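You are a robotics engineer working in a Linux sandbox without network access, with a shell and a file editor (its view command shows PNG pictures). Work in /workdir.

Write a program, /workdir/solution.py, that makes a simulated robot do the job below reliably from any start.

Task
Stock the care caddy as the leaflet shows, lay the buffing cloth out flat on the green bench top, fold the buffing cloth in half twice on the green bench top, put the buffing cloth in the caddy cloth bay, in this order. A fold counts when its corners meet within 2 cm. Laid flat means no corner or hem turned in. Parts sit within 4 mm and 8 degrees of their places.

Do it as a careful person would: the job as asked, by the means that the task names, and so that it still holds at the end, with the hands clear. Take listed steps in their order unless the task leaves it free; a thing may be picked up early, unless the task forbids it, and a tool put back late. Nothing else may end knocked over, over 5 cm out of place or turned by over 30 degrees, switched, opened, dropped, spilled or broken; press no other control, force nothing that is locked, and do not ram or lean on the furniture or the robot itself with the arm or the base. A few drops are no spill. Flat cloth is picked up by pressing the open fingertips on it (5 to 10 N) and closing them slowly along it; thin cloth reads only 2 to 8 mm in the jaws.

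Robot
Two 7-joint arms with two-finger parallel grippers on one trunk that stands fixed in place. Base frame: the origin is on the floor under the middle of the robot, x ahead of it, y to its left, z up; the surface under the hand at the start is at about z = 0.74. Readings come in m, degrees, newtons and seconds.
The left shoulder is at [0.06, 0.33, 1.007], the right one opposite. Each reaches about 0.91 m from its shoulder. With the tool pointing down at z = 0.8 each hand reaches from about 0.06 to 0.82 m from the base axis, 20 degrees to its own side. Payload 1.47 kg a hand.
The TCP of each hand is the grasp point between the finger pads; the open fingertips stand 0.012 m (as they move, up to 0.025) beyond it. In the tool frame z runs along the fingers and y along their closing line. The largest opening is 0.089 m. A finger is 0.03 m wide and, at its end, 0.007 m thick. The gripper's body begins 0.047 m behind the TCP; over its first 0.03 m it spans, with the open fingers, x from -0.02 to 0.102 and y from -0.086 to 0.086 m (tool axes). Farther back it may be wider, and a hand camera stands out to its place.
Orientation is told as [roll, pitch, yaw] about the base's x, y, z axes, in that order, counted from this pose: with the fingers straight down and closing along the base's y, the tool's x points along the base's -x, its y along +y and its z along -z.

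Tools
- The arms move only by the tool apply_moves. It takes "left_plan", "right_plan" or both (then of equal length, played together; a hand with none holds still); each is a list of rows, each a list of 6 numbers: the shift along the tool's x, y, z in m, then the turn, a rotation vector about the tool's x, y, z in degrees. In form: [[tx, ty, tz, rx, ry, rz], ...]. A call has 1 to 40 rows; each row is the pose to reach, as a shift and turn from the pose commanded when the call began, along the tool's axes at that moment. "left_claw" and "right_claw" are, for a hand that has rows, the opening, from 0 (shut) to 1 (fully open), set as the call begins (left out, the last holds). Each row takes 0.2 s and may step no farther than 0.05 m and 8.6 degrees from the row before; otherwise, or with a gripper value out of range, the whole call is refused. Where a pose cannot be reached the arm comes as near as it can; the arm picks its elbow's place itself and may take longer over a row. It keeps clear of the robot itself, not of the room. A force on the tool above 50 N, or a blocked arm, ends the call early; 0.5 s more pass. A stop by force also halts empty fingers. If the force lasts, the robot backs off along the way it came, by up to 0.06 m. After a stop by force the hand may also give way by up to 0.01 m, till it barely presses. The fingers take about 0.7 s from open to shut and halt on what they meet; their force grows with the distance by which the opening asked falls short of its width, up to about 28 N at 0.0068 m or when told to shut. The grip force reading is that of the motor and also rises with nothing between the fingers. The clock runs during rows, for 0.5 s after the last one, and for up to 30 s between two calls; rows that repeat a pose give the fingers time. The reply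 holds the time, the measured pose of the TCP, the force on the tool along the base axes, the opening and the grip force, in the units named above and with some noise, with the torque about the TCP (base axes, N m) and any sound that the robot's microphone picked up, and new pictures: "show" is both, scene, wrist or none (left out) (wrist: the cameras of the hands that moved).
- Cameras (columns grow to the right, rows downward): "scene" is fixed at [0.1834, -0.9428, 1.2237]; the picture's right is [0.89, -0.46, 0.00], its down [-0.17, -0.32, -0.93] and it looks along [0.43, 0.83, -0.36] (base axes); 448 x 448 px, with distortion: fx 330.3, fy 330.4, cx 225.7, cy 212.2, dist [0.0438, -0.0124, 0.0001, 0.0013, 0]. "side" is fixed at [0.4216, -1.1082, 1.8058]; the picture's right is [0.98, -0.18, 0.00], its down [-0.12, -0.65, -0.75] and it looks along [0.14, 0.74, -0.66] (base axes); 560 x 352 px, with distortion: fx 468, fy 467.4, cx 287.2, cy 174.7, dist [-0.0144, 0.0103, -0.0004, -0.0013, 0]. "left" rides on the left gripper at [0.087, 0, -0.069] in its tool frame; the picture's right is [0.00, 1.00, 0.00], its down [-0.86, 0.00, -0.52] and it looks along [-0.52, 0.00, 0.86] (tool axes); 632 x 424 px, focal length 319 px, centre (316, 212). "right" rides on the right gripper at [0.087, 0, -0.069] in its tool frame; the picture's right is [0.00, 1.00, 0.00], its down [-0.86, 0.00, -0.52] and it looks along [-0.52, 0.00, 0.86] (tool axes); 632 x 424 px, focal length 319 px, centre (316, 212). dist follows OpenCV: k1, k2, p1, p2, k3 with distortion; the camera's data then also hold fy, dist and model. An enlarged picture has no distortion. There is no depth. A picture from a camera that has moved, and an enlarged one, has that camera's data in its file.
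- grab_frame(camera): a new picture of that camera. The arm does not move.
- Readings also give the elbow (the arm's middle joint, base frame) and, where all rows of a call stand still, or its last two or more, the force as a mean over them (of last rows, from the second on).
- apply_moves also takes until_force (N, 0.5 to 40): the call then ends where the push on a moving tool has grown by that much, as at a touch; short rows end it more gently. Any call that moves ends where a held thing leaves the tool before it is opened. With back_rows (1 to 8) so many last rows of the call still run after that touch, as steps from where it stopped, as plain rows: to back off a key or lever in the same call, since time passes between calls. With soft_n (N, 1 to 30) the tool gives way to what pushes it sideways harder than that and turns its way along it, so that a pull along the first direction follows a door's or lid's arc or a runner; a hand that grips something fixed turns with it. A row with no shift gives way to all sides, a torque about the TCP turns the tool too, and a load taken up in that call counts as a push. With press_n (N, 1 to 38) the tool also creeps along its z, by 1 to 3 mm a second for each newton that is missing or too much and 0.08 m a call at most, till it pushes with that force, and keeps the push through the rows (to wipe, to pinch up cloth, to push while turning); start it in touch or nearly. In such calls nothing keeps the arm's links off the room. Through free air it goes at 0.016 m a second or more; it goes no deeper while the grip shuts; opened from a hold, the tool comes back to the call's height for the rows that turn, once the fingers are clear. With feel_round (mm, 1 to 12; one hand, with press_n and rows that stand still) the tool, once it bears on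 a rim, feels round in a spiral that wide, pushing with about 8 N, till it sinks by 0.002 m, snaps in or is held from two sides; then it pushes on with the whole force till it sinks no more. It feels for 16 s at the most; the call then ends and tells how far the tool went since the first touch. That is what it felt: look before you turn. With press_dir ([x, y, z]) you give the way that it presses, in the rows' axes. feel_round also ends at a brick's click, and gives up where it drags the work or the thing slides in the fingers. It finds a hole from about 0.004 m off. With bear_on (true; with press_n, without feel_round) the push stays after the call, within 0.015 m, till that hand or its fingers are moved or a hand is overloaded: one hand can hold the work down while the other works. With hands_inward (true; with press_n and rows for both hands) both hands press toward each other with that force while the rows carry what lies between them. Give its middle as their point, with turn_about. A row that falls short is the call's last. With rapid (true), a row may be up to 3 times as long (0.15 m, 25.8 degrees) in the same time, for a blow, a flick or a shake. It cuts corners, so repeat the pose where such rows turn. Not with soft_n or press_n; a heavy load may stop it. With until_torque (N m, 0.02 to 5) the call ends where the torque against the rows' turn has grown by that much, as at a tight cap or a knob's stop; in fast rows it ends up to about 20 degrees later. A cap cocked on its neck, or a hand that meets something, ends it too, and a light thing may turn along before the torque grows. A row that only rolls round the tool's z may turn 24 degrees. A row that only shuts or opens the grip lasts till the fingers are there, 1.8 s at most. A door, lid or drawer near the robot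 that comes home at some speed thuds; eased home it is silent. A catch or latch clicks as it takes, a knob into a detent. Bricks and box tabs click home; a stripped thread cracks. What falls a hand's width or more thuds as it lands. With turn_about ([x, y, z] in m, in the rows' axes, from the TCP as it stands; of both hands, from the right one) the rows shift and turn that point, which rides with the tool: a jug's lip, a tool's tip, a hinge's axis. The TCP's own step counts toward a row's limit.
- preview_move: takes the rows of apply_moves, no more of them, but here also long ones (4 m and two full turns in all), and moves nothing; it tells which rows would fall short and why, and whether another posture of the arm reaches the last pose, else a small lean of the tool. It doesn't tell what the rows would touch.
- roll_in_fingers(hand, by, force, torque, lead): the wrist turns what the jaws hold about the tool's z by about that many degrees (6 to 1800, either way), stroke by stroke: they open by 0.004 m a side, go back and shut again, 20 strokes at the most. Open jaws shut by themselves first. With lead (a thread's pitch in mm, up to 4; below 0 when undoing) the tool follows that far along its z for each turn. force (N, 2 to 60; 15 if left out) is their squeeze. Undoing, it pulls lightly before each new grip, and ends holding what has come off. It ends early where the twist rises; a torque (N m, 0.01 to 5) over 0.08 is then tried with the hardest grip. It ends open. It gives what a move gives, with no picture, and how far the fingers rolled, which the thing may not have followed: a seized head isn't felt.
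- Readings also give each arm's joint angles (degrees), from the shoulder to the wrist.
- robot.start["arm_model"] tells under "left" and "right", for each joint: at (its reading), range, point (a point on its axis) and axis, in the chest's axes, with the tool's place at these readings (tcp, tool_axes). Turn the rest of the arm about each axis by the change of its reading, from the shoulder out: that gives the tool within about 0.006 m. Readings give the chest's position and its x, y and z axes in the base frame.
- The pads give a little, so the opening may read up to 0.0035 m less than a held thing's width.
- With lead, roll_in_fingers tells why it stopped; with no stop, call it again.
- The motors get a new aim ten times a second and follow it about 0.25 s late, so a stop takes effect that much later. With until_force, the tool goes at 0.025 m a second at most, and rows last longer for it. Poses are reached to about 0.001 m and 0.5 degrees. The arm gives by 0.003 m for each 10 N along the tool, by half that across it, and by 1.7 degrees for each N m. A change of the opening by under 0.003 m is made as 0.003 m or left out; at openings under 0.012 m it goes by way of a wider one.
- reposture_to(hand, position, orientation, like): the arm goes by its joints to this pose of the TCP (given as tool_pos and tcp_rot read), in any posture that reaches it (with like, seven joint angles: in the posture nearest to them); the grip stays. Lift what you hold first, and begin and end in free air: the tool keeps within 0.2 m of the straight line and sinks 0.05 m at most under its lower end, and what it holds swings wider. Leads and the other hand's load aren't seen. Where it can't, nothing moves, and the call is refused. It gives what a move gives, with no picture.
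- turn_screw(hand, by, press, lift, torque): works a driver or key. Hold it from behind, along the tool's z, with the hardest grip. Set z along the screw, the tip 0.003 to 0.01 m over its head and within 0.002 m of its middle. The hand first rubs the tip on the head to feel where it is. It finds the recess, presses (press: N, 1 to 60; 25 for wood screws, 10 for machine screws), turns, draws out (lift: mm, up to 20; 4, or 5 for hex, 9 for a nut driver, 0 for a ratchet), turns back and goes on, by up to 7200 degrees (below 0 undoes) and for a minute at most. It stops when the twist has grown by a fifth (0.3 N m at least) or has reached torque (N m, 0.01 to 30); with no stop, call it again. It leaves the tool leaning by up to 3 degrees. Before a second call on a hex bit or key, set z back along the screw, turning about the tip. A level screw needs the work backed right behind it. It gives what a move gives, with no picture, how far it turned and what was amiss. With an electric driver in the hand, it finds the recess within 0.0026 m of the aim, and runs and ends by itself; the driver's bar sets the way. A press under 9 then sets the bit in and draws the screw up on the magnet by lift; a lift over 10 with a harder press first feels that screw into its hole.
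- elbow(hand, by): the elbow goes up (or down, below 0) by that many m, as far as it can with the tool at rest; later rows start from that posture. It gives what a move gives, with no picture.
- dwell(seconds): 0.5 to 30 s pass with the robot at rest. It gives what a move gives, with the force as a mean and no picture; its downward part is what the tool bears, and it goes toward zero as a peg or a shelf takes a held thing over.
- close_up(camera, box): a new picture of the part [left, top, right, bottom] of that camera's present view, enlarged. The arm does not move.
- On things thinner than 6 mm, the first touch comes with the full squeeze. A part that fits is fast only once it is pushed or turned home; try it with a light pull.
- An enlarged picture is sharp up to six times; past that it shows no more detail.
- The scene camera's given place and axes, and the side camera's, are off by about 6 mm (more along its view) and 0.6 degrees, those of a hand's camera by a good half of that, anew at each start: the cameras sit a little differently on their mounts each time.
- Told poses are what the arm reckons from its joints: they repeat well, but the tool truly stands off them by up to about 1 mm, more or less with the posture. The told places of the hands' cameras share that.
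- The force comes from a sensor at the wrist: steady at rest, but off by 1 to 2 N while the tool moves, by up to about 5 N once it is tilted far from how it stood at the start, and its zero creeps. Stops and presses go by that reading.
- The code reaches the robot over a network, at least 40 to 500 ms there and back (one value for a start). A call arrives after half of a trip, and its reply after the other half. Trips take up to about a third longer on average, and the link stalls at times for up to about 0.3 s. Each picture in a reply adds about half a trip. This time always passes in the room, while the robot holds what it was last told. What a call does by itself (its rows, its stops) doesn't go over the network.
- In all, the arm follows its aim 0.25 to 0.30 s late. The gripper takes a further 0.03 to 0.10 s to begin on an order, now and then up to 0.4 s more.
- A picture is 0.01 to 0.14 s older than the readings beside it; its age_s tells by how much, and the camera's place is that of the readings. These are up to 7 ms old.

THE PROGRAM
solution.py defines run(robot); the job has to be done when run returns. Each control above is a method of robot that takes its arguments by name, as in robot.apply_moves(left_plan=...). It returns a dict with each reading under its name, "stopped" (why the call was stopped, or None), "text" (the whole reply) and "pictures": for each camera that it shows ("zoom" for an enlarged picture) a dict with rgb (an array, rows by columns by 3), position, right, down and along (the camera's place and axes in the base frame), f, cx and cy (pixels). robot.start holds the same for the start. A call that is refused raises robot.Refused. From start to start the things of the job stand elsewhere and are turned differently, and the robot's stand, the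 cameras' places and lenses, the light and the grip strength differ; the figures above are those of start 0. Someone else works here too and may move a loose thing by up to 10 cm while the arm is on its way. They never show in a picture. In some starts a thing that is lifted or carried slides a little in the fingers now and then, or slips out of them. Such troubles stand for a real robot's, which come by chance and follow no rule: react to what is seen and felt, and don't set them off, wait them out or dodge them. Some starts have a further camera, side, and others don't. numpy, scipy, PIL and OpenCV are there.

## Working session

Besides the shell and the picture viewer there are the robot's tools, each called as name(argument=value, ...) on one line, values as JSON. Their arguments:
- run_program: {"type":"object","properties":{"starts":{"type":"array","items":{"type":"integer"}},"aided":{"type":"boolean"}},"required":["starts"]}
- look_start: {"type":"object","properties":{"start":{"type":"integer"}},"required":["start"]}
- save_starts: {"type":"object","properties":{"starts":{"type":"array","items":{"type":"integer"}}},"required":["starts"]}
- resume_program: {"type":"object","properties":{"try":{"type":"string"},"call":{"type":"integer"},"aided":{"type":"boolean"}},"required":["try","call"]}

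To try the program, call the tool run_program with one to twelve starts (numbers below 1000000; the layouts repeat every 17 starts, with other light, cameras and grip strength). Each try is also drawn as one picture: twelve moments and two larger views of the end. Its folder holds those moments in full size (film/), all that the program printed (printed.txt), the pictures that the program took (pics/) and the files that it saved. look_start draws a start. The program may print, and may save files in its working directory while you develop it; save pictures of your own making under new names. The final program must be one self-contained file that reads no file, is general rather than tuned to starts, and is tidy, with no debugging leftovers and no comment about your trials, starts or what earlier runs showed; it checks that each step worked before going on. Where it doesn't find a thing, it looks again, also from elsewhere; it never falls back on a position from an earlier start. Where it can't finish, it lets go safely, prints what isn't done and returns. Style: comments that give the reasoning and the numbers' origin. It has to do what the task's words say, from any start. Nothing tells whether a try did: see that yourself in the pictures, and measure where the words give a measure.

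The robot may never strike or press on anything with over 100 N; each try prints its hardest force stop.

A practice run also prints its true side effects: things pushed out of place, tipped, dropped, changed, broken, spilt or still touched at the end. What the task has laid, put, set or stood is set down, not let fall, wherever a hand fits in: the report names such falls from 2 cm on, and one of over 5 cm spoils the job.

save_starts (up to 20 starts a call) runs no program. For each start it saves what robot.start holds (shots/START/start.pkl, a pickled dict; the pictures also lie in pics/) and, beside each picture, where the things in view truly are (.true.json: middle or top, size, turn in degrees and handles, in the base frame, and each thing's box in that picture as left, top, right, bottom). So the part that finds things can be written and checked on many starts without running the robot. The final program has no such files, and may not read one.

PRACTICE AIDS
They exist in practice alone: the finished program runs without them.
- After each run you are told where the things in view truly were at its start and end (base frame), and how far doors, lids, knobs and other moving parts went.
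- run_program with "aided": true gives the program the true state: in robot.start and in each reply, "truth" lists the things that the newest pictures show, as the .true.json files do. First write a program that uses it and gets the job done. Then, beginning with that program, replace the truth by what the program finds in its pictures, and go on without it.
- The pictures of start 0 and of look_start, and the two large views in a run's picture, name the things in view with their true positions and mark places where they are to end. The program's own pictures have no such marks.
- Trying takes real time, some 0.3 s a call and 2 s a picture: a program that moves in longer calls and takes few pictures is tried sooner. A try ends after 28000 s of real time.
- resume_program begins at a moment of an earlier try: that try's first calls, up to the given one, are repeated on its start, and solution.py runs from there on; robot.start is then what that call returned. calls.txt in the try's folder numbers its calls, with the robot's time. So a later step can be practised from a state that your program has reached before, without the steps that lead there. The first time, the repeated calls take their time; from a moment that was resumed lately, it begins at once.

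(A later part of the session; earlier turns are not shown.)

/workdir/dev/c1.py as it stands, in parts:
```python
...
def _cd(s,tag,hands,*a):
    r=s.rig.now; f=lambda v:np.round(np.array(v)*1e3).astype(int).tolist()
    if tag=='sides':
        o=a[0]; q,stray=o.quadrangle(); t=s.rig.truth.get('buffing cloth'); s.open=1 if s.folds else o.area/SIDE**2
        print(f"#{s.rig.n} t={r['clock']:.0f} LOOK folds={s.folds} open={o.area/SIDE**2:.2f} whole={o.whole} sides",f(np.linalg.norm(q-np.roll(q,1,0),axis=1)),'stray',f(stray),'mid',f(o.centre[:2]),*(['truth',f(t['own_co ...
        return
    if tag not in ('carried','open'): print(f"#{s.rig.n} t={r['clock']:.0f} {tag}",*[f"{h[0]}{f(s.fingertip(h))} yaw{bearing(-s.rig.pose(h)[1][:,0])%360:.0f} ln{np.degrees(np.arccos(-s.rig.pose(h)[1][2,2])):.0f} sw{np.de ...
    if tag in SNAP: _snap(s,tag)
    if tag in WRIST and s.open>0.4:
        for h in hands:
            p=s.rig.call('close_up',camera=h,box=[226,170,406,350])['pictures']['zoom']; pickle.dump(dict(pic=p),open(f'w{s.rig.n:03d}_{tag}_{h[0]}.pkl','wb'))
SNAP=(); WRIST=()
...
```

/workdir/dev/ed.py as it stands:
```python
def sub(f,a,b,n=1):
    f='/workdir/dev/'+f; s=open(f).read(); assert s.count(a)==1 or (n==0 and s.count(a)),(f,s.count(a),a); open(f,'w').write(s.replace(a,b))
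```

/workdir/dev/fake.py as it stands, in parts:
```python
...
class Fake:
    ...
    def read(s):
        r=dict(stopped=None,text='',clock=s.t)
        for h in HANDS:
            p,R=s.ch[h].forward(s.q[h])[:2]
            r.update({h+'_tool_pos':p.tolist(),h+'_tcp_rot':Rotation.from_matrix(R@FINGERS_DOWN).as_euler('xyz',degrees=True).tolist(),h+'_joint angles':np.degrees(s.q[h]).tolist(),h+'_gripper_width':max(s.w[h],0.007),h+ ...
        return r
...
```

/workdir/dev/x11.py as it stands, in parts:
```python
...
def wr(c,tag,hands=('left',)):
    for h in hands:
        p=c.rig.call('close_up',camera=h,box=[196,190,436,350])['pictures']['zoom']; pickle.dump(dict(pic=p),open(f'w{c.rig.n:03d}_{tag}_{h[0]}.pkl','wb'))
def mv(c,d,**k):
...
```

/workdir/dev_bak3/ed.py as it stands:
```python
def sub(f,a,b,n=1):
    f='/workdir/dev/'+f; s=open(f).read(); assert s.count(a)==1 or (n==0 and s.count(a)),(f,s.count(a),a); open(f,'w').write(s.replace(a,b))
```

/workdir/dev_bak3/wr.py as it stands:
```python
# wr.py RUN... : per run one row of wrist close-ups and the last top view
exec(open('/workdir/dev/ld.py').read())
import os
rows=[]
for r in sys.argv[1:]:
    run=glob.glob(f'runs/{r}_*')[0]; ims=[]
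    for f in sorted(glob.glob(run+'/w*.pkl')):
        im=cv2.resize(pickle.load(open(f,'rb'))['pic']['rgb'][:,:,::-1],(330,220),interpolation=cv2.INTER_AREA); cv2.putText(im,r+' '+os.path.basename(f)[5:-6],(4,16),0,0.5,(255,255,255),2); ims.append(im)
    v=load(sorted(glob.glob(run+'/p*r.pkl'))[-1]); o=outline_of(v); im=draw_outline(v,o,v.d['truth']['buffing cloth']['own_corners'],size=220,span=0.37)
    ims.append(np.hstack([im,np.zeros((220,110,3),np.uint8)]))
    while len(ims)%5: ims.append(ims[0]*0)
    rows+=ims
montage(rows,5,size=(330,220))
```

```bash
cd /workdir; cat runs/033_start4/log.txt | cut -c1-260; python3 - <<'E'
exec(open('/workdir/dev/ed.py').read())
sub('c1.py',"('carried','open')","('carried','open','op','up')")
sub('c1.py',"box=[226,170,406,350]","box=[196,190,436,350]")
E
python3 dev/wr.py 033 l
```

```text
#4 t=277 LOOK folds=None open=0.99 whole=True sides [291, 290, 293, 298] stray 9 mid [460, 131] truth [[598, 281, 741], [606, -12, 741], [316, -11, 741], [321, 274, 741]] 0.98 0.754
{}
#4 t=277 chose [322, 275, 742] [316, -11, 742] [641, 784] [-1, 0, 0]
#12 t=299 shut r[350, 3, 742] yaw273 ln1 sw-4 F[-0.3, -0.3, 7.1] w3.2 l[352, 256, 742] yaw252 ln0 sw-36 F[0.0, -0.7, 4.9] w3.2
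#16 t=306 stretched l[648, 290, 1031] yaw270 ln0 sw-47 F[0.0, -1.4, -0.3] w3.2 r[647, 24, 1031] yaw270 ln10 sw-6 F[-0.1, 1.0, -0.4] w3.2
#17 t=310 over l[380, 286, 758] yaw270 ln0 sw-35 F[0.0, 0.4, -0.4] w3.2 r[380, 24, 758] yaw270 ln0 sw-5 F[0.4, -0.1, -0.1] w3.2
#21 t=314 pressed l[387, 286, 742] yaw270 ln0 sw-34 F[-2.0, -0.2, 9.0] w3.2 r[387, 27, 745] yaw270 ln0 sw-5 F[-0.4, 1.8, 4.2] w3.2
#24 t=317 op l[374, 286, 742] yaw270 ln0 sw-33 F[2.1, -0.6, 6.6] w20.3 r[372, 24, 742] yaw270 ln0 sw-5 F[0.5, 0.1, 1.4] w20.0
#25 t=318 op l[358, 286, 741] yaw270 ln0 sw-34 F[1.5, -0.6, 4.8] w40.3 r[358, 24, 741] yaw270 ln0 sw-5 F[1.4, -0.1, 3.9] w40.3
#26 t=320 op l[342, 287, 738] yaw270 ln0 sw-34 F[0.1, -0.5, 5.8] w59.9 r[342, 24, 738] yaw270 ln0 sw-5 F[1.0, -0.9, 3.3] w60.5
#29 t=322 up r[342, 24, 786] yaw270 ln0 sw-3 F[0.0, -0.2, -0.3] w60.5 l[341, 287, 786] yaw270 ln0 sw-41 F[0.0, 0.3, -0.4] w59.6
True
#37 t=333 LOOK folds=None open=1.00 whole=True sides [293, 294, 296, 296] stray 7 mid [459, 161] truth [[601, 310, 741], [606, 18, 742], [311, 12, 741], [310, 300, 741]] 0.99 0.748
{'back': 0}
#37 t=333 chose [309, 299, 742] [310, 11, 742] [941, 942] [-1, 0, 0]
#45 t=356 shut r[346, 29, 742] yaw268 ln0 sw-1 F[0.4, -0.6, 6.8] w3.2 l[344, 287, 742] yaw270 ln1 sw-56 F[1.7, 0.1, 7.0] w3.2
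#49 t=363 stretched l[648, 288, 1031] yaw270 ln0 sw-56 F[-0.3, -1.5, -0.5] w3.2 r[648, 26, 1030] yaw270 ln10 sw1 F[0.2, 1.0, -0.3] w3.2
#50 t=367 over l[380, 285, 758] yaw270 ln0 sw-52 F[-0.2, -0.7, -0.5] w3.2 r[380, 23, 758] yaw270 ln0 sw-1 F[0.6, -0.3, -0.2] w3.2
#54 t=371 pressed l[381, 284, 742] yaw270 ln0 sw-51 F[-1.4, -0.6, 6.7] w3.2 r[381, 25, 742] yaw270 ln0 sw-2 F[-0.8, -1.7, 7.4] w3.2
#57 t=374 op l[368, 284, 742] yaw270 ln0 sw-51 F[1.6, -0.1, 6.4] w20.3 r[368, 25, 742] yaw270 ln1 sw-2 F[1.6, -0.6, 6.6] w20.3
#58 t=375 op l[352, 284, 741] yaw270 ln0 sw-51 F[1.0, -0.7, 4.5] w40.3 r[352, 25, 741] yaw270 ln0 sw-2 F[1.5, -0.1, 4.9] w40.3
#59 t=377 op l[337, 284, 737] yaw270 ln0 sw-51 F[1.2, 0.5, 4.3] w59.9 r[336, 24, 738] yaw270 ln0 sw-2 F[1.1, -0.1, 3.6] w59.9
#62 t=379 up r[335, 23, 786] yaw270 ln0 sw-1 F[-0.1, -0.4, 0.0] w59.6 l[336, 284, 785] yaw270 ln0 sw-54 F[0.1, 0.2, -0.8] w59.6
True
#70 t=389 LOOK folds=None open=1.01 whole=True sides [298, 298, 295, 293] stray 6 mid [450, 152] truth [[601, 293, 741], [592, 2, 741], [296, 10, 741], [309, 301, 741]] 1.0 0.748
{'margin': 0.018, 'over': 0.026, 'back': 0.012}
#70 t=389 chose [308, 300, 742] [295, 9, 742] [954, 811] [-1, 0, 0]
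#77 t=410 shut r[338, 24, 742] yaw267 ln0 sw-3 F[-0.1, -1.5, 6.7] w2.9 l[351, 288, 742] yaw269 ln0 sw-47 F[0.7, 0.0, 4.1] w2.3
#81 t=417 stretched l[649, 294, 1031] yaw270 ln0 sw-51 F[0.2, -2.1, -0.1] w2.3 r[649, 25, 1030] yaw270 ln10 sw-5 F[0.2, 2.1, -0.4] w2.9
#82 t=421 over l[379, 291, 767] yaw270 ln0 sw-43 F[0.1, -1.2, -0.6] w2.3 r[380, 23, 766] yaw270 ln0 sw-4 F[0.4, 0.9, 0.0] w2.9
#86 t=425 pressed l[392, 290, 743] yaw270 ln0 sw-41 F[-1.1, -0.4, 5.4] w2.3 r[392, 25, 742] yaw270 ln0 sw-4 F[-1.1, -0.8, 7.3] w2.9
#89 t=428 op l[377, 290, 742] yaw270 ln0 sw-40 F[1.2, 0.3, 3.5] w20.0 r[379, 25, 742] yaw270 ln0 sw-4 F[1.5, -0.1, 6.5] w20.0
#90 t=429 op l[363, 289, 741] yaw270 ln0 sw-40 F[1.4, 0.4, 4.4] w40.0 r[364, 25, 741] yaw270 ln0 sw-4 F[1.4, -0.6, 5.1] w40.0
#91 t=431 op l[348, 289, 738] yaw270 ln0 sw-40 F[0.5, -0.9, 5.4] w60.5 r[347, 24, 738] yaw270 ln0 sw-4 F[0.2, -1.0, 3.9] w60.5
#94 t=433 up r[347, 24, 786] yaw270 ln1 sw-3 F[0.1, 0.0, -0.6] w59.9 l[346, 290, 786] yaw270 ln0 sw-45 F[0.2, 0.3, -0.6] w59.9
True
#102 t=444 LOOK folds=None open=0.97 whole=True sides [273, 300, 289, 295] stray 8 mid [454, 171] truth [[573, 334, 741], [612, 46, 742], [325, 10, 741], [296, 294, 741]] 0.96 0.755
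{'margin': 0.006, 'over': 0.014, 'back': 0}
#102 t=444 chose [296, 294, 742] [325, 9, 742] [741, 937] [-1, 0, 0]
#109 t=466 shut r[354, 29, 743] yaw275 ln1 sw-2 F[0.3, 0.6, 7.2] w5.9 l[329, 289, 742] yaw284 ln0 sw-50 F[-0.6, 0.1, 8.2] w3.2
#113 t=473 stretched l[648, 291, 1031] yaw270 ln0 sw-49 F[-0.5, -0.4, -0.2] w3.2 r[649, 25, 1029] yaw270 ln9 sw-3 F[-0.1, 1.0, -0.4] w2.9
#114 t=477 over l[381, 290, 754] yaw270 ln0 sw-39 F[0.1, -0.7, -0.2] w3.2 r[380, 24, 754] yaw270 ln0 sw-3 F[0.2, 1.2, 0.0] w2.9
#118 t=481 pressed l[381, 288, 742] yaw270 ln0 sw-38 F[-0.6, 0.2, 7.6] w3.2 r[380, 25, 744] yaw270 ln0 sw-3 F[-0.6, -0.3, 5.3] w2.9
#121 t=484 op l[367, 289, 742] yaw270 ln0 sw-38 F[1.5, 0.2, 7.8] w20.0 r[366, 25, 742] yaw270 ln0 sw-3 F[0.1, -1.0, 6.2] w19.6
#122 t=485 op l[352, 288, 741] yaw270 ln0 sw-38 F[1.4, -0.2, 5.0] w40.3 r[351, 24, 741] yaw270 ln0 sw-3 F[0.7, -1.1, 5.8] w40.0
#123 t=487 op l[336, 289, 738] yaw270 ln0 sw-39 F[-0.3, -0.1, 3.1] w60.8 r[334, 25, 738] yaw270 ln0 sw-3 F[0.3, -0.5, 2.4] w59.9
#126 t=489 up r[334, 24, 787] yaw270 ln0 sw-2 F[-0.2, -0.2, 0.1] w59.9 l[335, 289, 787] yaw270 ln0 sw-45 F[-0.2, 0.5, 0.0] w60.5
True
#134 t=500 LOOK folds=None open=0.99 whole=True sides [289, 295, 299, 286] stray 8 mid [456, 154] truth [[602, 297, 741], [595, 5, 741], [304, 14, 742], [311, 298, 743]] 0.99 0.751
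rt 400.3238205909729 23:58:32
```

View /workdir/v/a.png

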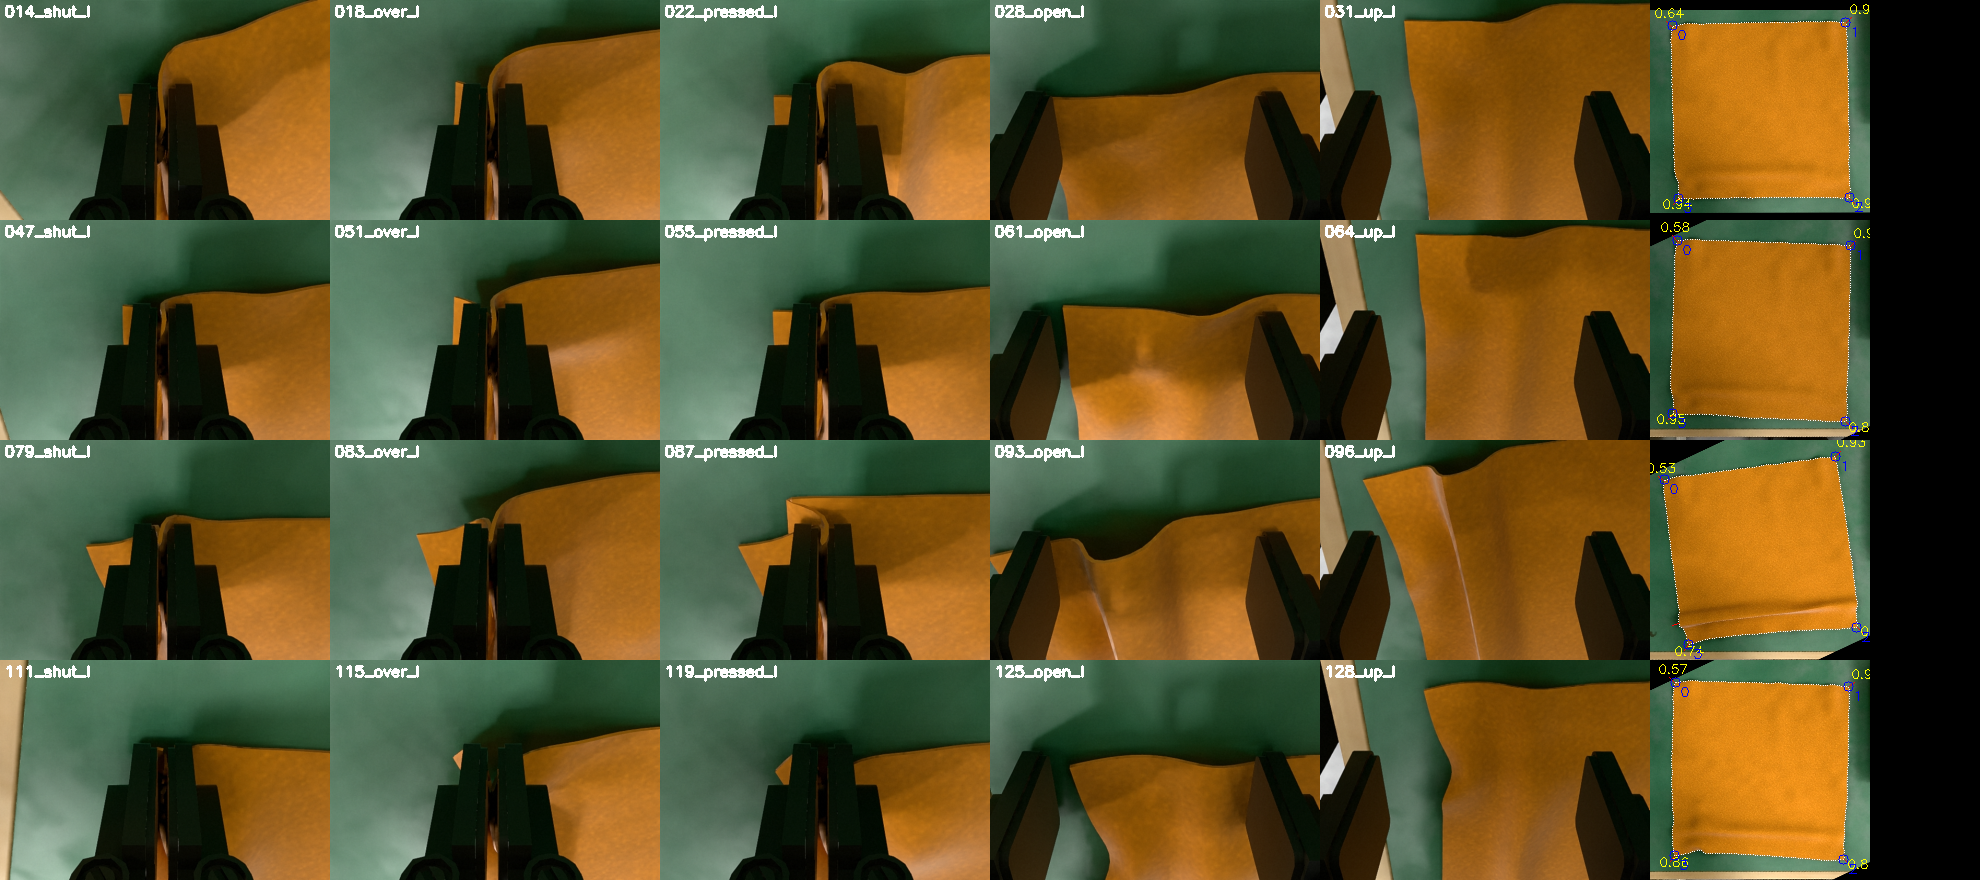

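```bash
cd /workdir; cat dev/e_stock.py; cut -c1-220 runs/028_start11/log.txt | head -70
```

```text
# ---------------------------------------------------------------------------
# Stocking the caddy. The right hand does it all: only it reaches the pockets.
# ---------------------------------------------------------------------------
class Grasp:
    """A way to hold a part: the hand turned by `yaw` about the part's axis and
    tipped by `pitch` about its closing line, which leaves the pads flat on it.
    `pos` and `rot` are the hand's pose in the part's frame."""

    PLAY = 0.011        # the jaws come down this much wider than the part

    def __init__(self, part, yaw, pitch):
        shape = part.shape
        self.part, self.yaw, self.pitch = part, yaw, pitch
        self.width = 2 * (shape.radius + np.abs(heading(yaw + 90)[:2]) @ shape.core)
        self.rot = attitude(yaw, pitch, yaw + 180)
        tip = tip_length(self.width)
        if part.upright():
            # The middle of what the pads touch lies on the part's axis, and no
            # corner of a fingertip (0.016 m from its middle) comes lower than `hold`.
            behind = min(0.02, (shape.height - part.hold) / 2)
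            height = part.hold + behind * -self.rot[2, 2] + 0.016 * abs(self.rot[2, 0])
            self.pos = height * UP - (tip - behind) * self.rot[:, 2]
        else:
            # On a part that lies, the lower corner of the fingertips stops 2 mm
            # over what it lies on (a part's own x then points down).
            rise = 0.002 + 0.016 * abs(self.rot[0, 0]) - shape.radius - shape.core[0]
            self.pos = np.array([-max(rise, -0.012), 0, 0.5 * shape.height]) - tip * self.rot[:, 2]
        self.origin = None      # at the moment it was taken: a picture, the hand's pose and the part's

    def hand_at(self, foot, axes):
        return foot + axes @ self.pos, axes @ self.rot

    def part_at(self, pos, rot):
        axes = rot @ self.rot.T
        return pos - axes @ self.pos, axes

    def correct(self, hand, part):
        """Take these poses of the hand and of the part for the grasp."""
        self.pos, self.rot = (hand[0] - part[0]) @ part[1], part[1].T @ hand[1]

    def points(self):
        """The part's surface in the tool's frame."""
        mesh = self.part.shape.mesh[:, ::4]
        mesh = np.concatenate([mesh] + [mesh[:-1] + s * np.diff(mesh, axis=0) for s in (0.25, 0.5, 0.75)])
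        return (mesh.reshape(-1, 3) - self.pos) @ self.rot


class Stocker:
    ENOUGH = 0.012      # more clearance than this is no better

    def __init__(self, bench):
        self.bench, self.rig = bench, bench.rig

    def stock(self):
        """Fill the pockets in the leaflet's order. A part that slips, or that
        someone moves, is looked for and taken afresh."""
        for part in self.bench.parts:
            for _ in range(10):
                if not part.seated:
                    self.stow(part)
            if not part.seated:
                raise Failed(f"the {part.name} is not in its pocket")

    def stow(self, part):
        """One try at a part."""
        if part.pose is None:
            self.bench.hunt(part)
        grasp = self.plan(part)
        if not self.pick(grasp):
            return
        if not (self.insert(grasp) if part.upright() else self.stand_up(grasp)):
            self.put_back(grasp)
            self.bench.hunt(part, self.rig.pose("right")[0])
        # A part may also have dropped into its pocket.
        if part.upright() and np.linalg.norm((part.pose[0] - part.seat(self.bench.caddy)[0])[:2]) < 0.03:
            self.check_seat(part)

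    # -- choosing how to hold and turn --------------------------------------------
    def choose(self, part, options, opening):
        """Of (key, hand pose) options, the key of the one that is clearest of
        the neighbours and, that given, the least turn away; None if none fits."""
        points, now, rated = hand_points(opening), self.rig.pose("right")[1], []
        for key, pose in options:
            room = min(self.bench.clearance(points, [pose], part), self.ENOUGH)
            rated.append((room - 0.0006 * np.linalg.norm(rotvec(now.T @ pose[1])), room, key, pose))
        for _, room, key, (pos, rot) in sorted(rated, key=lambda r: -r[0]):
            if room > 0.0015 and self.rig.fits("right", [(pos, rot), (pos + 0.04 * UP, rot)]):
                return key
        return None

    def goal(self, grasp):
        """Where the part is to go, as a pose: into its pocket, turned in any way
        that fits; a fallen part is first stood on a free spot of the bench."""
        part, caddy = grasp.part, self.bench.caddy
        if part.upright():
            foot, axes = part.seat(caddy)
            poses = [(foot, axes @ turn(UP, a)) for a in np.radians(np.arange(0, 360, 10 if part.round else 180))]
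        else:
            spots = self.bench.free_spots(part)
            poses = [(foot, turn(UP, a)) for foot in spots for a in np.radians(np.arange(0, 360, 20))]
        return self.choose(part, [(pose, grasp.hand_at(*pose)) for pose in poses], grasp.width + 0.007)

    def plan(self, part):
        """A grasp that fits both where the part is and where it is to go."""
        if part.upright():
            yaws = range(0, 360, 10 if part.round else 90)
            choices = [[(yaw, pitch) for yaw in yaws for pitch in {size, -size}] for size in (0, 12, 24, 36)]
        else:
            # Half of the quarter turn is taken before it, half after.
            choices = [[(0, size), (180, -size)] for size in (55, 65, 45, 75, 90)]
        for choice in choices:
            grasps = [Grasp(part, *angles) for angles in choice]
            for width in sorted({round(g.width, 4) for g in grasps}):
                options = [(g, g.hand_at(*part.pose)) for g in grasps if round(g.width, 4) == width]
                for _ in range(2):
                    grasp = self.choose(part, options, width + Grasp.PLAY)
                    if grasp is not None and self.goal(grasp) is not None:
                        return grasp
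                    options = [option for option in options if option[0] is not grasp]
        raise Failed(f"the hand cannot get at the {part.name}")

    # -- picking ----------------------------------------------------------------
    def over(self, pose, height=HOVER):
        pose = at(pose[0], max(height, pose[0][2] + 0.03)), pose[1]
        return self.bench.leant("right", *pose) or pose

    def pick(self, grasp):
        """Take the part. False if it is not where it was, or the way is not clear any more."""
        bench, rig, part = self.bench, self.rig, grasp.part
        opening, before = grasp.width + Grasp.PLAY, part.pose
        bench.travel("right", self.over(grasp.hand_at(*before)), grip=opening, hold=1)
        if part not in bench.note_parts(hand_view(rig, "right"), [p for p in bench.parts if not p.seated]):
            bench.hunt(part)
            return False
        if part.pose[1][:, 0] @ before[1][:, 0] < -0.7:      # the eraser looks alike from both ends
            part.pose = part.pose[0], turn(UP, np.pi) @ part.pose[1]
        pos, rot = grasp.hand_at(*part.pose)
        if (np.linalg.norm(part.pose[0] - before[0]) > 0.012 or np.abs(part.pose[1] - before[1]).max() > 0.3
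                or bench.clearance(hand_points(opening), [(pos, rot)], part) < 0.0012):
            return False
        # Quickly to just over the part, then slowly enough to stop at a touch.
        top = max(body[:, 2].max() for body in part.shape.bodies(*part.pose))
        above = at(pos, top + tip_length(opening) + 0.012), rot
        rig.play({"right": [self.over((pos, rot), rig.pose("right")[0][2]), above]})
        stopped = rig.go("right", pos, rot, step=0.01, until_force=5)["stopped"]
        view = hand_view(rig, "right")
        pose, agreed = part.refine(view, view.free, part.pose, 0.005)
        self.debug0(locals())
        if not stopped and agreed > 0.3 and np.linalg.norm(pose[0] - part.pose[0]) < 0.003:
            rig.grip("right", 0.0)
            if abs(rig.opening("right") - grasp.width + 0.0015) < 0.004:
                self.note_grasp(grasp, (pose[0] + part.pose[0]) / 2)
                return True
            rig.grip("right", opening)
        rig.go("right", *above)
        return False

    def note_grasp(self, grasp, foot):
        """Record how the part sits in the jaws, which have drawn it to their middle."""
        part, (pos, rot) = grasp.part, self.rig.pose("right")
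        closing, axes = at(rot[:, 1], 0), part.pose[1]
        if not (part.round and part.upright()):
            axes = turn(UP, np.radians(bearing(closing) - bearing(axes @ grasp.rot[:, 1]))) @ axes
        foot = foot + closing * ((pos - foot) @ closing)
        # The pocket will be judged by the camera, so the middle is taken as that sees it.
        view = hand_view(self.rig, "right")
        shift = part.shape.fit(view, lambda v: (foot + v[0] * closing, axes), [0.0], view.free, prior=300)[0]
        part.pose = foot + np.clip(shift[0], -0.001, 0.001) * closing, axes
        grasp.correct((pos, rot), part.pose)
        grasp.origin = view, (pos, rot), part.pose
        self.dy = shift[0]

    def holds(self, grasp, view):
        """Whether the part is still held well enough; the grasp is brought up to date.
        The camera rides with the hand, so unless the part has slid or turned between
        the pads, its edges and print are on the same pixels as when it was taken."""
        rig, shape = self.rig, grasp.part.shape
        if abs(rig.opening("right") - grasp.width + 0.0015) > 0.004:
            return False
        first, (pos, rot), (foot, axes) = grasp.origin
        pivot = pos + (tip_length(grasp.width) - 0.012) * rot[:, 2]
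        points, normals = foot + shape.surface[0] @ axes.T, shape.surface[1] @ axes.T
        points = points[(((first.pos - points) * normals).sum(1) > 0)
                        & (first.sample(first.free, first.project(points)) > 0.99)]
        before, after = first.sample(first.edges(), first.project(points)), view.edges()
        before = unit(before - before.mean())

        def moved(values):
            tipped = turn(rot[:, 1], values[1])
            return tipped, pivot - tipped @ (pivot + values[0] * axes[:, 2])

        def score(rows):
            pixels = first.project(np.array([points @ r.T + p for r, p in map(moved, rows)], np.float32))
            seen = view.sample(after, pixels)
            seen -= seen.mean(1, keepdims=True)
            return seen @ before / np.maximum(np.linalg.norm(seen, axis=1), 1e-6)

        trials = level_grid((-0.003, -0.2), (0.016, 0.2), (0.001, 0.02), 0).reshape(-1, 3)[:, :2]
        values, match = climb(score, trials[np.argmax(score(trials))], (0.0005, 0.01))
        still = score(np.zeros((1, 2)))[0]
        self.debug(locals())
        if match < still + 0.1:
            values = np.zeros(2)
        if match < 0.4 or values[0] > 0.014 or abs(values[1]) > 0.19:
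            return False
        tipped, shift = moved(values)
        grasp.correct((pos, rot), (tipped @ foot + shift, tipped @ axes))
        return True

    # -- carrying and putting down ------------------------------------------------
    def carry(self, grasp, goal):
        """Take the part to that pose, as low as the other things allow: it falls less if it slips."""
        bench, rig = self.bench, self.rig
        start, end = rig.pose("right"), grasp.hand_at(*goal)
        points = np.vstack([hand_points(grasp.width, 0.016), grasp.points()])
        needed = min(0.8 * bench.clearance(points, [end], grasp.part), self.ENOUGH)
        for raised in np.arange(0.006, 0.15, 0.012):
            path = [bench.leant("right", at(start[0], max(start[0][2], end[0][2] + raised)), start[1]),
                    bench.leant("right", end[0] + raised * UP, end[1]), end]
            lifted = None if None in path else rig.way({"right": path[:1]}, lenient=True)[1]
            spins = lifted and rig.way({"right": path[1:]}, lifted, lenient=True)[0]
            print("     carry",round(raised,3),[p is None for p in path],spins) if spins is None else 0
            if spins is not None:
                rows = rig.rows({"right": path[0]}, {"right": path[1:2]}, 0.008, 4.0, spins)["right"]
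                if bench.clearance(points, rows, grasp.part) >= min(needed, 0.8 * bench.clearance(points, path[:1], grasp.part)):
                    return not (rig.go("right", *path[0], step=0.02)["stopped"]
                                or rig.play({"right": path[1:]}, step=0.03, hold=1)["stopped"])
        return False

    def insert(self, grasp):
        """Carry the part to its pocket and lower it in. False if it is still in the hand, or lost."""
        bench, rig, part = self.bench, self.rig, grasp.part
        goal = self.goal(grasp)
        if goal is None or not self.carry(grasp, (at(goal[0], Caddy.TOP + 0.016), goal[1])):
            print('     no carry',goal is None)
            return False
        # Pocket and part are seen by one camera from the same distance, so its errors and the arm's drop out.
        view = hand_view(rig, "right")
        if not self.holds(grasp, view):
            return False
        part.pose = grasp.part_at(*rig.pose("right"))
        if not bench.recheck_caddy(view):
            return False
        seat, axes = part.seat(bench.caddy)[0], goal[1]
        if not part.round:
            axes = bench.caddy.axes() @ turn(UP, np.pi * (axes[:, 0] @ bench.caddy.axes()[:, 0] < 0))
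        # The hand wanders by about 0.5 mm, so a part that catches on the rim gets a second
        # try at the same place, and then at places round it, as far apart as the pocket's play.
        misses = [np.zeros(3)] * 2 + [0.0015 * heading(a) for a in (0, 180, 60, 240, 120, 300)]
        for miss in misses + [0.003 * heading(a) for a in range(0, 360, 45)]:
            above, down = (grasp.hand_at(at(seat + miss, z), axes) for z in (Caddy.TOP + 0.003, seat[2] - 0.003))
            rig.play({"right": [(at(rig.pose("right")[0], max(above[0][2], rig.pose("right")[0][2])), above[1]),
                                above]}, step=0.02)
            rig.go("right", *down, step=0.005, until_force=5)
            self.debug2(locals())
            if rig.opening("right") < grasp.width - 0.006:
                return False
            # On the rim the rounded foot sinks by 4 mm at most.
            if grasp.part_at(*rig.pose("right"))[0][2] < Caddy.TOP - 0.008:
                self.release(grasp, grasp.width + 0.007)
                part.pose = seat, axes
                return True
        return False

    def stand_up(self, grasp):
        """Turn a fallen part upright in the air and stand it on the bench."""
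        rig, part = self.rig, grasp.part
        goal = self.goal(grasp)
        if goal is None:
            return False
        end = grasp.hand_at(*goal)
        high = HOVER + 0.06
        path = [(at(rig.pose("right")[0], high), rig.pose("right")[1]), (at(end[0], high), end[1]),
                (end[0] + 0.02 * UP, end[1])]
        lifted = rig.way({"right": path[:1]})[1]
        if lifted is None or rig.way({"right": path[1:]}, lifted)[0] is None:
            return False
        if rig.go("right", *path[0], step=0.025)["stopped"] or rig.play({"right": path[1:]}, step=0.025)["stopped"]:
            return False
        rig.go("right", end[0] - 0.005 * UP, end[1], step=0.005, until_force=4)
        self.release(grasp, grasp.width + 0.014)
        part.pose = goal
        return True

    def release(self, grasp, opening):
        """Open, and draw the hand straight up off the part."""
        self.rig.grip("right", opening)
        pos, rot = self.rig.pose("right")
        self.rig.play({"right": [(pos + 0.04 * UP, rot), self.over((pos, rot), HOVER + 0.015)]}, hold=1)

    def put_back(self, grasp):
        """Set whatever is still in the jaws down where the part came from. It
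        may hang far lower than it was taken, so the hand feels its way down."""
        rig = self.rig
        if rig.opening("right") > 0.005:
            (pos, rot), origin = rig.pose("right"), grasp.origin[1]
            if np.linalg.norm((pos - origin[0])[:2]) > 0.005:
                high = HOVER + 0.07
                rig.go("right", *self.over((pos, rot), high), step=0.025)
                rig.play({"right": [self.over(origin, high), (origin[0] + 0.06 * UP, origin[1])]}, step=0.025)
            rig.go("right", *origin, step=0.01, until_force=4)
        self.release(grasp, grasp.width + Grasp.PLAY)
        grasp.part.pose = None

    def check_seat(self, part):
        """Look whether the part stands in its pocket; if not, find where it is."""
        bench, rig = self.bench, self.rig
        for yaw in (None, 200, 100, 290):
            part.pose, part.seated = part.seat(bench.caddy), True
            if yaw is not None:
                bench.travel("right", self.over((part.pose[0], attitude(yaw)), HOVER + 0.015), hold=1)
            view = hand_view(rig, "right")
            bench.recheck_caddy(view)
            if bench.shows_seated(view, part):
                return
        part.seated = False
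        bench.hunt(part)
cad [ 631.5 -101.9  360. ] 0.12 [] 0.3850000000000008 0.5780000000000001
#18 polish up=True yaw180 p0 sure=0.55 low [ 0.5 -0.6  0. ] 0.78 
     held w=0.0372 dy=-0.4 [0.1 0.1] match 0.77 still 0.77 true [1.2 0.3 0.7] 0
     in: [0. 0.] [ 0.5  0.8 -2.5] misfit 0.14 t 46.7
     seat polish [ 0.  -0.1  0. ] 0.62 0.91
#33 oil up=True yaw180 p0 sure=0.51 low [ 0.2 -0.6  0. ] 0.65 
     held w=0.0291 dy=-0.2 [0.2 0.6] match 0.77 still 0.76 true [ 1.9 -0.1  0.8] 0
     in: [0. 0.] [0.6 0.1 0.3] misfit 0.14 t 66.4
     seat oil [-0.   0.5  0. ] 0.71 0.97
#48 paste up=True yaw240 p0 sure=0.53 low [ 3.2 -0.4  0. ] 0.72 
#55 paste up=True yaw240 p0 sure=0.45 low [2.7 0.2 0. ] 0.71 
     held w=0.0476 dy=0.5 [0.1 0.9] match 0.58 still 0.57 true [ 2.6 -0.7  0. ] 0
     in: [0. 0.] [ 1.  -0.6 -0.3] misfit 0.09 t 94.5
     seat paste [-1.5 -0.6  0. ] 0.62 0.96
#70 strings up=True yaw320 p0 sure=0.52 low [-0.6 -0.7  0. ] 0.62 
     held w=0.022 dy=-0.3 [0.8 0.1] match 0.83 still 0.78 true [ 0.2 -0.5  1.2] 0
     in: [0. 0.] [0.6 0.  0.8] misfit 0.1 t 112.7
     seat strings [-0.3 -0.1  0. ] 0.51 0.88
#85 eraser up=True yaw270 p0 sure=0.67 low [-0.4  0.2  0. ] 0.71 
   ! 89 stopped in row 5 (right hand): the held thing left the tool; the commanded pose is now the measured one
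     no carry False
Traceback (most recent call last):
  File "solution.py", line 2303, in run
    Stocker(b).stock()
    ~~~~~~~~~~~~~~~~^^
  File "solution.py", line 1382, in stock
    self.stow(part)
    ~~~~~~~~~^^^^^^
  File "solution.py", line 1390, in stow
    grasp = self.plan(part)
  File "solution.py", line 1442, in plan
    raise Failed(f"the hand cannot get at the {part.name}")
<run_path>.Failed: the hand cannot get at the fret eraser

CLOTH 93
#96 t=136 LOOK folds=None open=0.26 whole=True sides [149, 133, 138, 211] stray 35 mid [643, 310] truth [[574, 296, 741], [619, 217, 741], [667, 203, 744], [677, 419, 742]] 0.27 0.79
#96 t=136 chose [677, 419, 742] [620, 217, 742] [54, 848] [0, 90]
#104 t=161 shut r[621, 238, 748] yaw74 ln30 sw-2 F[-2.7, -0.1, 7.0] w2.7 l[668, 382, 744] yaw164 ln0 sw-15 F[-0.9, -0.5, 7.8] w4.0
#106 t=171 stretched l[424, 386, 1036] yaw180 ln0 sw17 F[-0.3, 0.0, -0.6] w3.6 r[427, 131, 1037] yaw90 ln10 sw2 F[-0.1, 0.4, 0.1] w2.4
   REFUSED reposture_to it found no way there; nothing moved left [163.57665959036683, 21.667205873456894, -173.5605993746366, 122.83631477014058, 2.0968381840108257, 78.75628843415703, -10.643530235605581] [ 28.  -25.3 
   REFUSED reposture_to it found no way there; nothing moved left [166.75109604145675, 21.256161383126248, -176.31686324632565, 122.53441526549443, 1.5236319575520039, 78.9132236444087, -10.011126523243114] [ 28.1 -25.1 
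   REFUSED reposture_to it found no way there; nothing moved left [138.74095299828048, 24.153968742375845, -153.7196152730763, 122.29108832052847, 10.731504322192212, 80.03965646664042, -18.824487767313684] [ -6.7 -21.3 
#109 t=179 laid r[704, 130, 752] yaw90 ln30 sw-10 F[-0.2, 0.6, 0.1] w2.4 l[704, 383, 747] yaw180 ln10 sw0 F[-0.2, 0.1, 1.1] w3.6
#120 t=196 LOOK folds=None open=0.39 whole=True sides [79, 219, 304, 179] stray 41 mid [646, 267] truth [[542, 319, 752], [716, 112, 741], [525, 292, 741], [741, 410, 741]] 0.38 0.785
#120 t=196 chose [741, 409, 742] [525, 291, 742] [22, 707] [0, 45]
   WHY ['left'] [array([490., 441., 961.])] [array([  99.,   23., -123.,  127.,   21.,   67.,  -48.]), array([ 50.,  58.,   1.,  48.,  -1.,  54., -23.])] (np.float64(-0.04), np.float64(0.03))
#135 t=238 shut r[567, 285, 748] yaw253 ln20 sw-6 F[0.7, 0.8, 7.4] w0.0 l[712, 388, 743] yaw119 ln0 sw20 F[-0.9, -0.7, 7.1] w3.6
#135 t=238 laid r[567, 285, 748] yaw253 ln20 sw-6 F[0.7, 0.8, 7.4] w0.0 l[712, 388, 743] yaw119 ln0 sw20 F[-0.9, -0.7, 7.1] w3.6
#147 t=256 LOOK folds=None open=0.39 whole=True sides [94, 180, 316, 229] stray 20 mid [646, 270] truth [[536, 314, 741], [709, 111, 741], [531, 294, 741], [748, 399, 741]] 0.39 0.773
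#147 t=256 chose [537, 315, 742] [704, 107, 742] [319, 3] [0, 0]
#156 t=280 shut r[685, 144, 747] yaw219 ln20 sw1 F[-3.5, 3.2, 7.5] w4.0 l[566, 287, 743] yaw219 ln1 sw26 F[1.8, -2.8, 6.8] w6.0
#158 t=285 stretched l[734, 317, 1034] yaw180 ln9 sw40 F[-0.8, -1.4, -0.6] w4.8 r[736, 131, 1039] yaw173 ln39 sw7 F[-0.3, 1.5, -0.1] w2.7
#159 t=290 laid r[441, 129, 748] yaw180 ln10 sw7 F[-0.6, 0.7, 1.4] w2.7 l[440, 312, 745] yaw180 ln0 sw18 F[0.0, -1.0, -0.1] w4.8
#173 t=312 LOOK folds=None open=0.43 whole=True sides [145, 151, 356, 239] stray 19 mid [504, 243] truth [[433, 346, 741], [453, 66, 742], [416, 310, 741], [657, 327, 741]] 0.43 0.778
#174 t=346 trail [453, 102, 740]
#180 t=358 shut l[454, 101, 742] yaw180 ln0 sw-30 F[-1.7, 0.2, 8.8] w3.6
#181 t=364 laid l[543, 367, 746] yaw180 ln0 sw-30 F[-0.6, -1.5, 6.1] w3.6
#189 t=377 LOOK folds=None open=0.39 whole=True sides [241, 211, 156, 191] stray 39 mid [578, 251] truth [[534, 178, 741], [545, 348, 743], [477, 194, 752], [617, 157, 741]] 0.38 0.776
#189 t=377 chose [567, 387, 742] [676, 144, 742] [0, 3] [0, 45]
#198 t=399 shut r[642, 162, 745] yaw250 ln11 sw-3 F[-1.7, 1.4, 8.0] w3.6 l[576, 354, 744] yaw204 ln0 sw-42 F[0.0, -1.9, 6.3] w4.0
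#200 t=404 stretched l[423, 335, 1035] yaw180 ln0 sw-45 F[-0.2, -2.4, 0.0] w4.0 r[425, 132, 1033] yaw225 ln0 sw0 F[-0.3, 2.4, -0.4] w3.6
#201 t=408 laid r[704, 130, 751] yaw225 ln20 sw-1 F[0.0, 1.8, -0.1] w3.6 l[704, 331, 750] yaw180 ln10 sw-40 F[-0.5, -1.8, 2.2] w4.0
#212 t=422 LOOK folds=None open=0.42 whole=True sides [268, 258, 53, 282] stray 39 mid [666, 250] truth [[540, 261, 747], [665, 356, 746], [573, 194, 750], [696, 131, 741]] 0.41 0.775
#212 t=422 chose [672, 401, 742] [573, 193, 742] [0, 585] [45, 45]
#221 t=455 shut r[609, 215, 750] yaw290 ln30 sw-18 F[0.7, 1.2, 8.7] w2.7 l[686, 364, 745] yaw199 ln0 sw-14 F[-1.4, -2.4, 7.2] w6.8
#223 t=461 stretched l[733, 297, 1036] yaw226 ln10 sw-17 F[-0.6, -2.4, 0.1] w4.4 r[732, 133, 1032] yaw313 ln40 sw-5 F[-0.2, 2.1, -0.3] w2.4
#224 t=465 laid r[441, 131, 748] yaw315 ln0 sw-5 F[0.6, 1.4, 3.1] w2.4 l[440, 292, 746] yaw225 ln0 sw-3 F[-0.1, -1.7, 1.4] w4.4
#237 t=483 LOOK folds=None open=0.69 whole=False sides [272, 228, 251, 244] stray 36 mid [530, 220] truth [[586, 300, 741], [402, 297, 749], [406, 99, 746], [597, 155, 741]] 0.69 0.787
#237 t=483 chose [509, 334, 742] [404, 99, 742] [0, 781] [0, 0]
   WHY ['left'] [array([475., 353., 918.])] [array([ 120.,   18., -130.,  134.,   16.,   59.,  -34.]), array([52., 27.,  0., 95., -0., 58., 76.])] (np.float64(-0.05), np.float64(0.052))
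```

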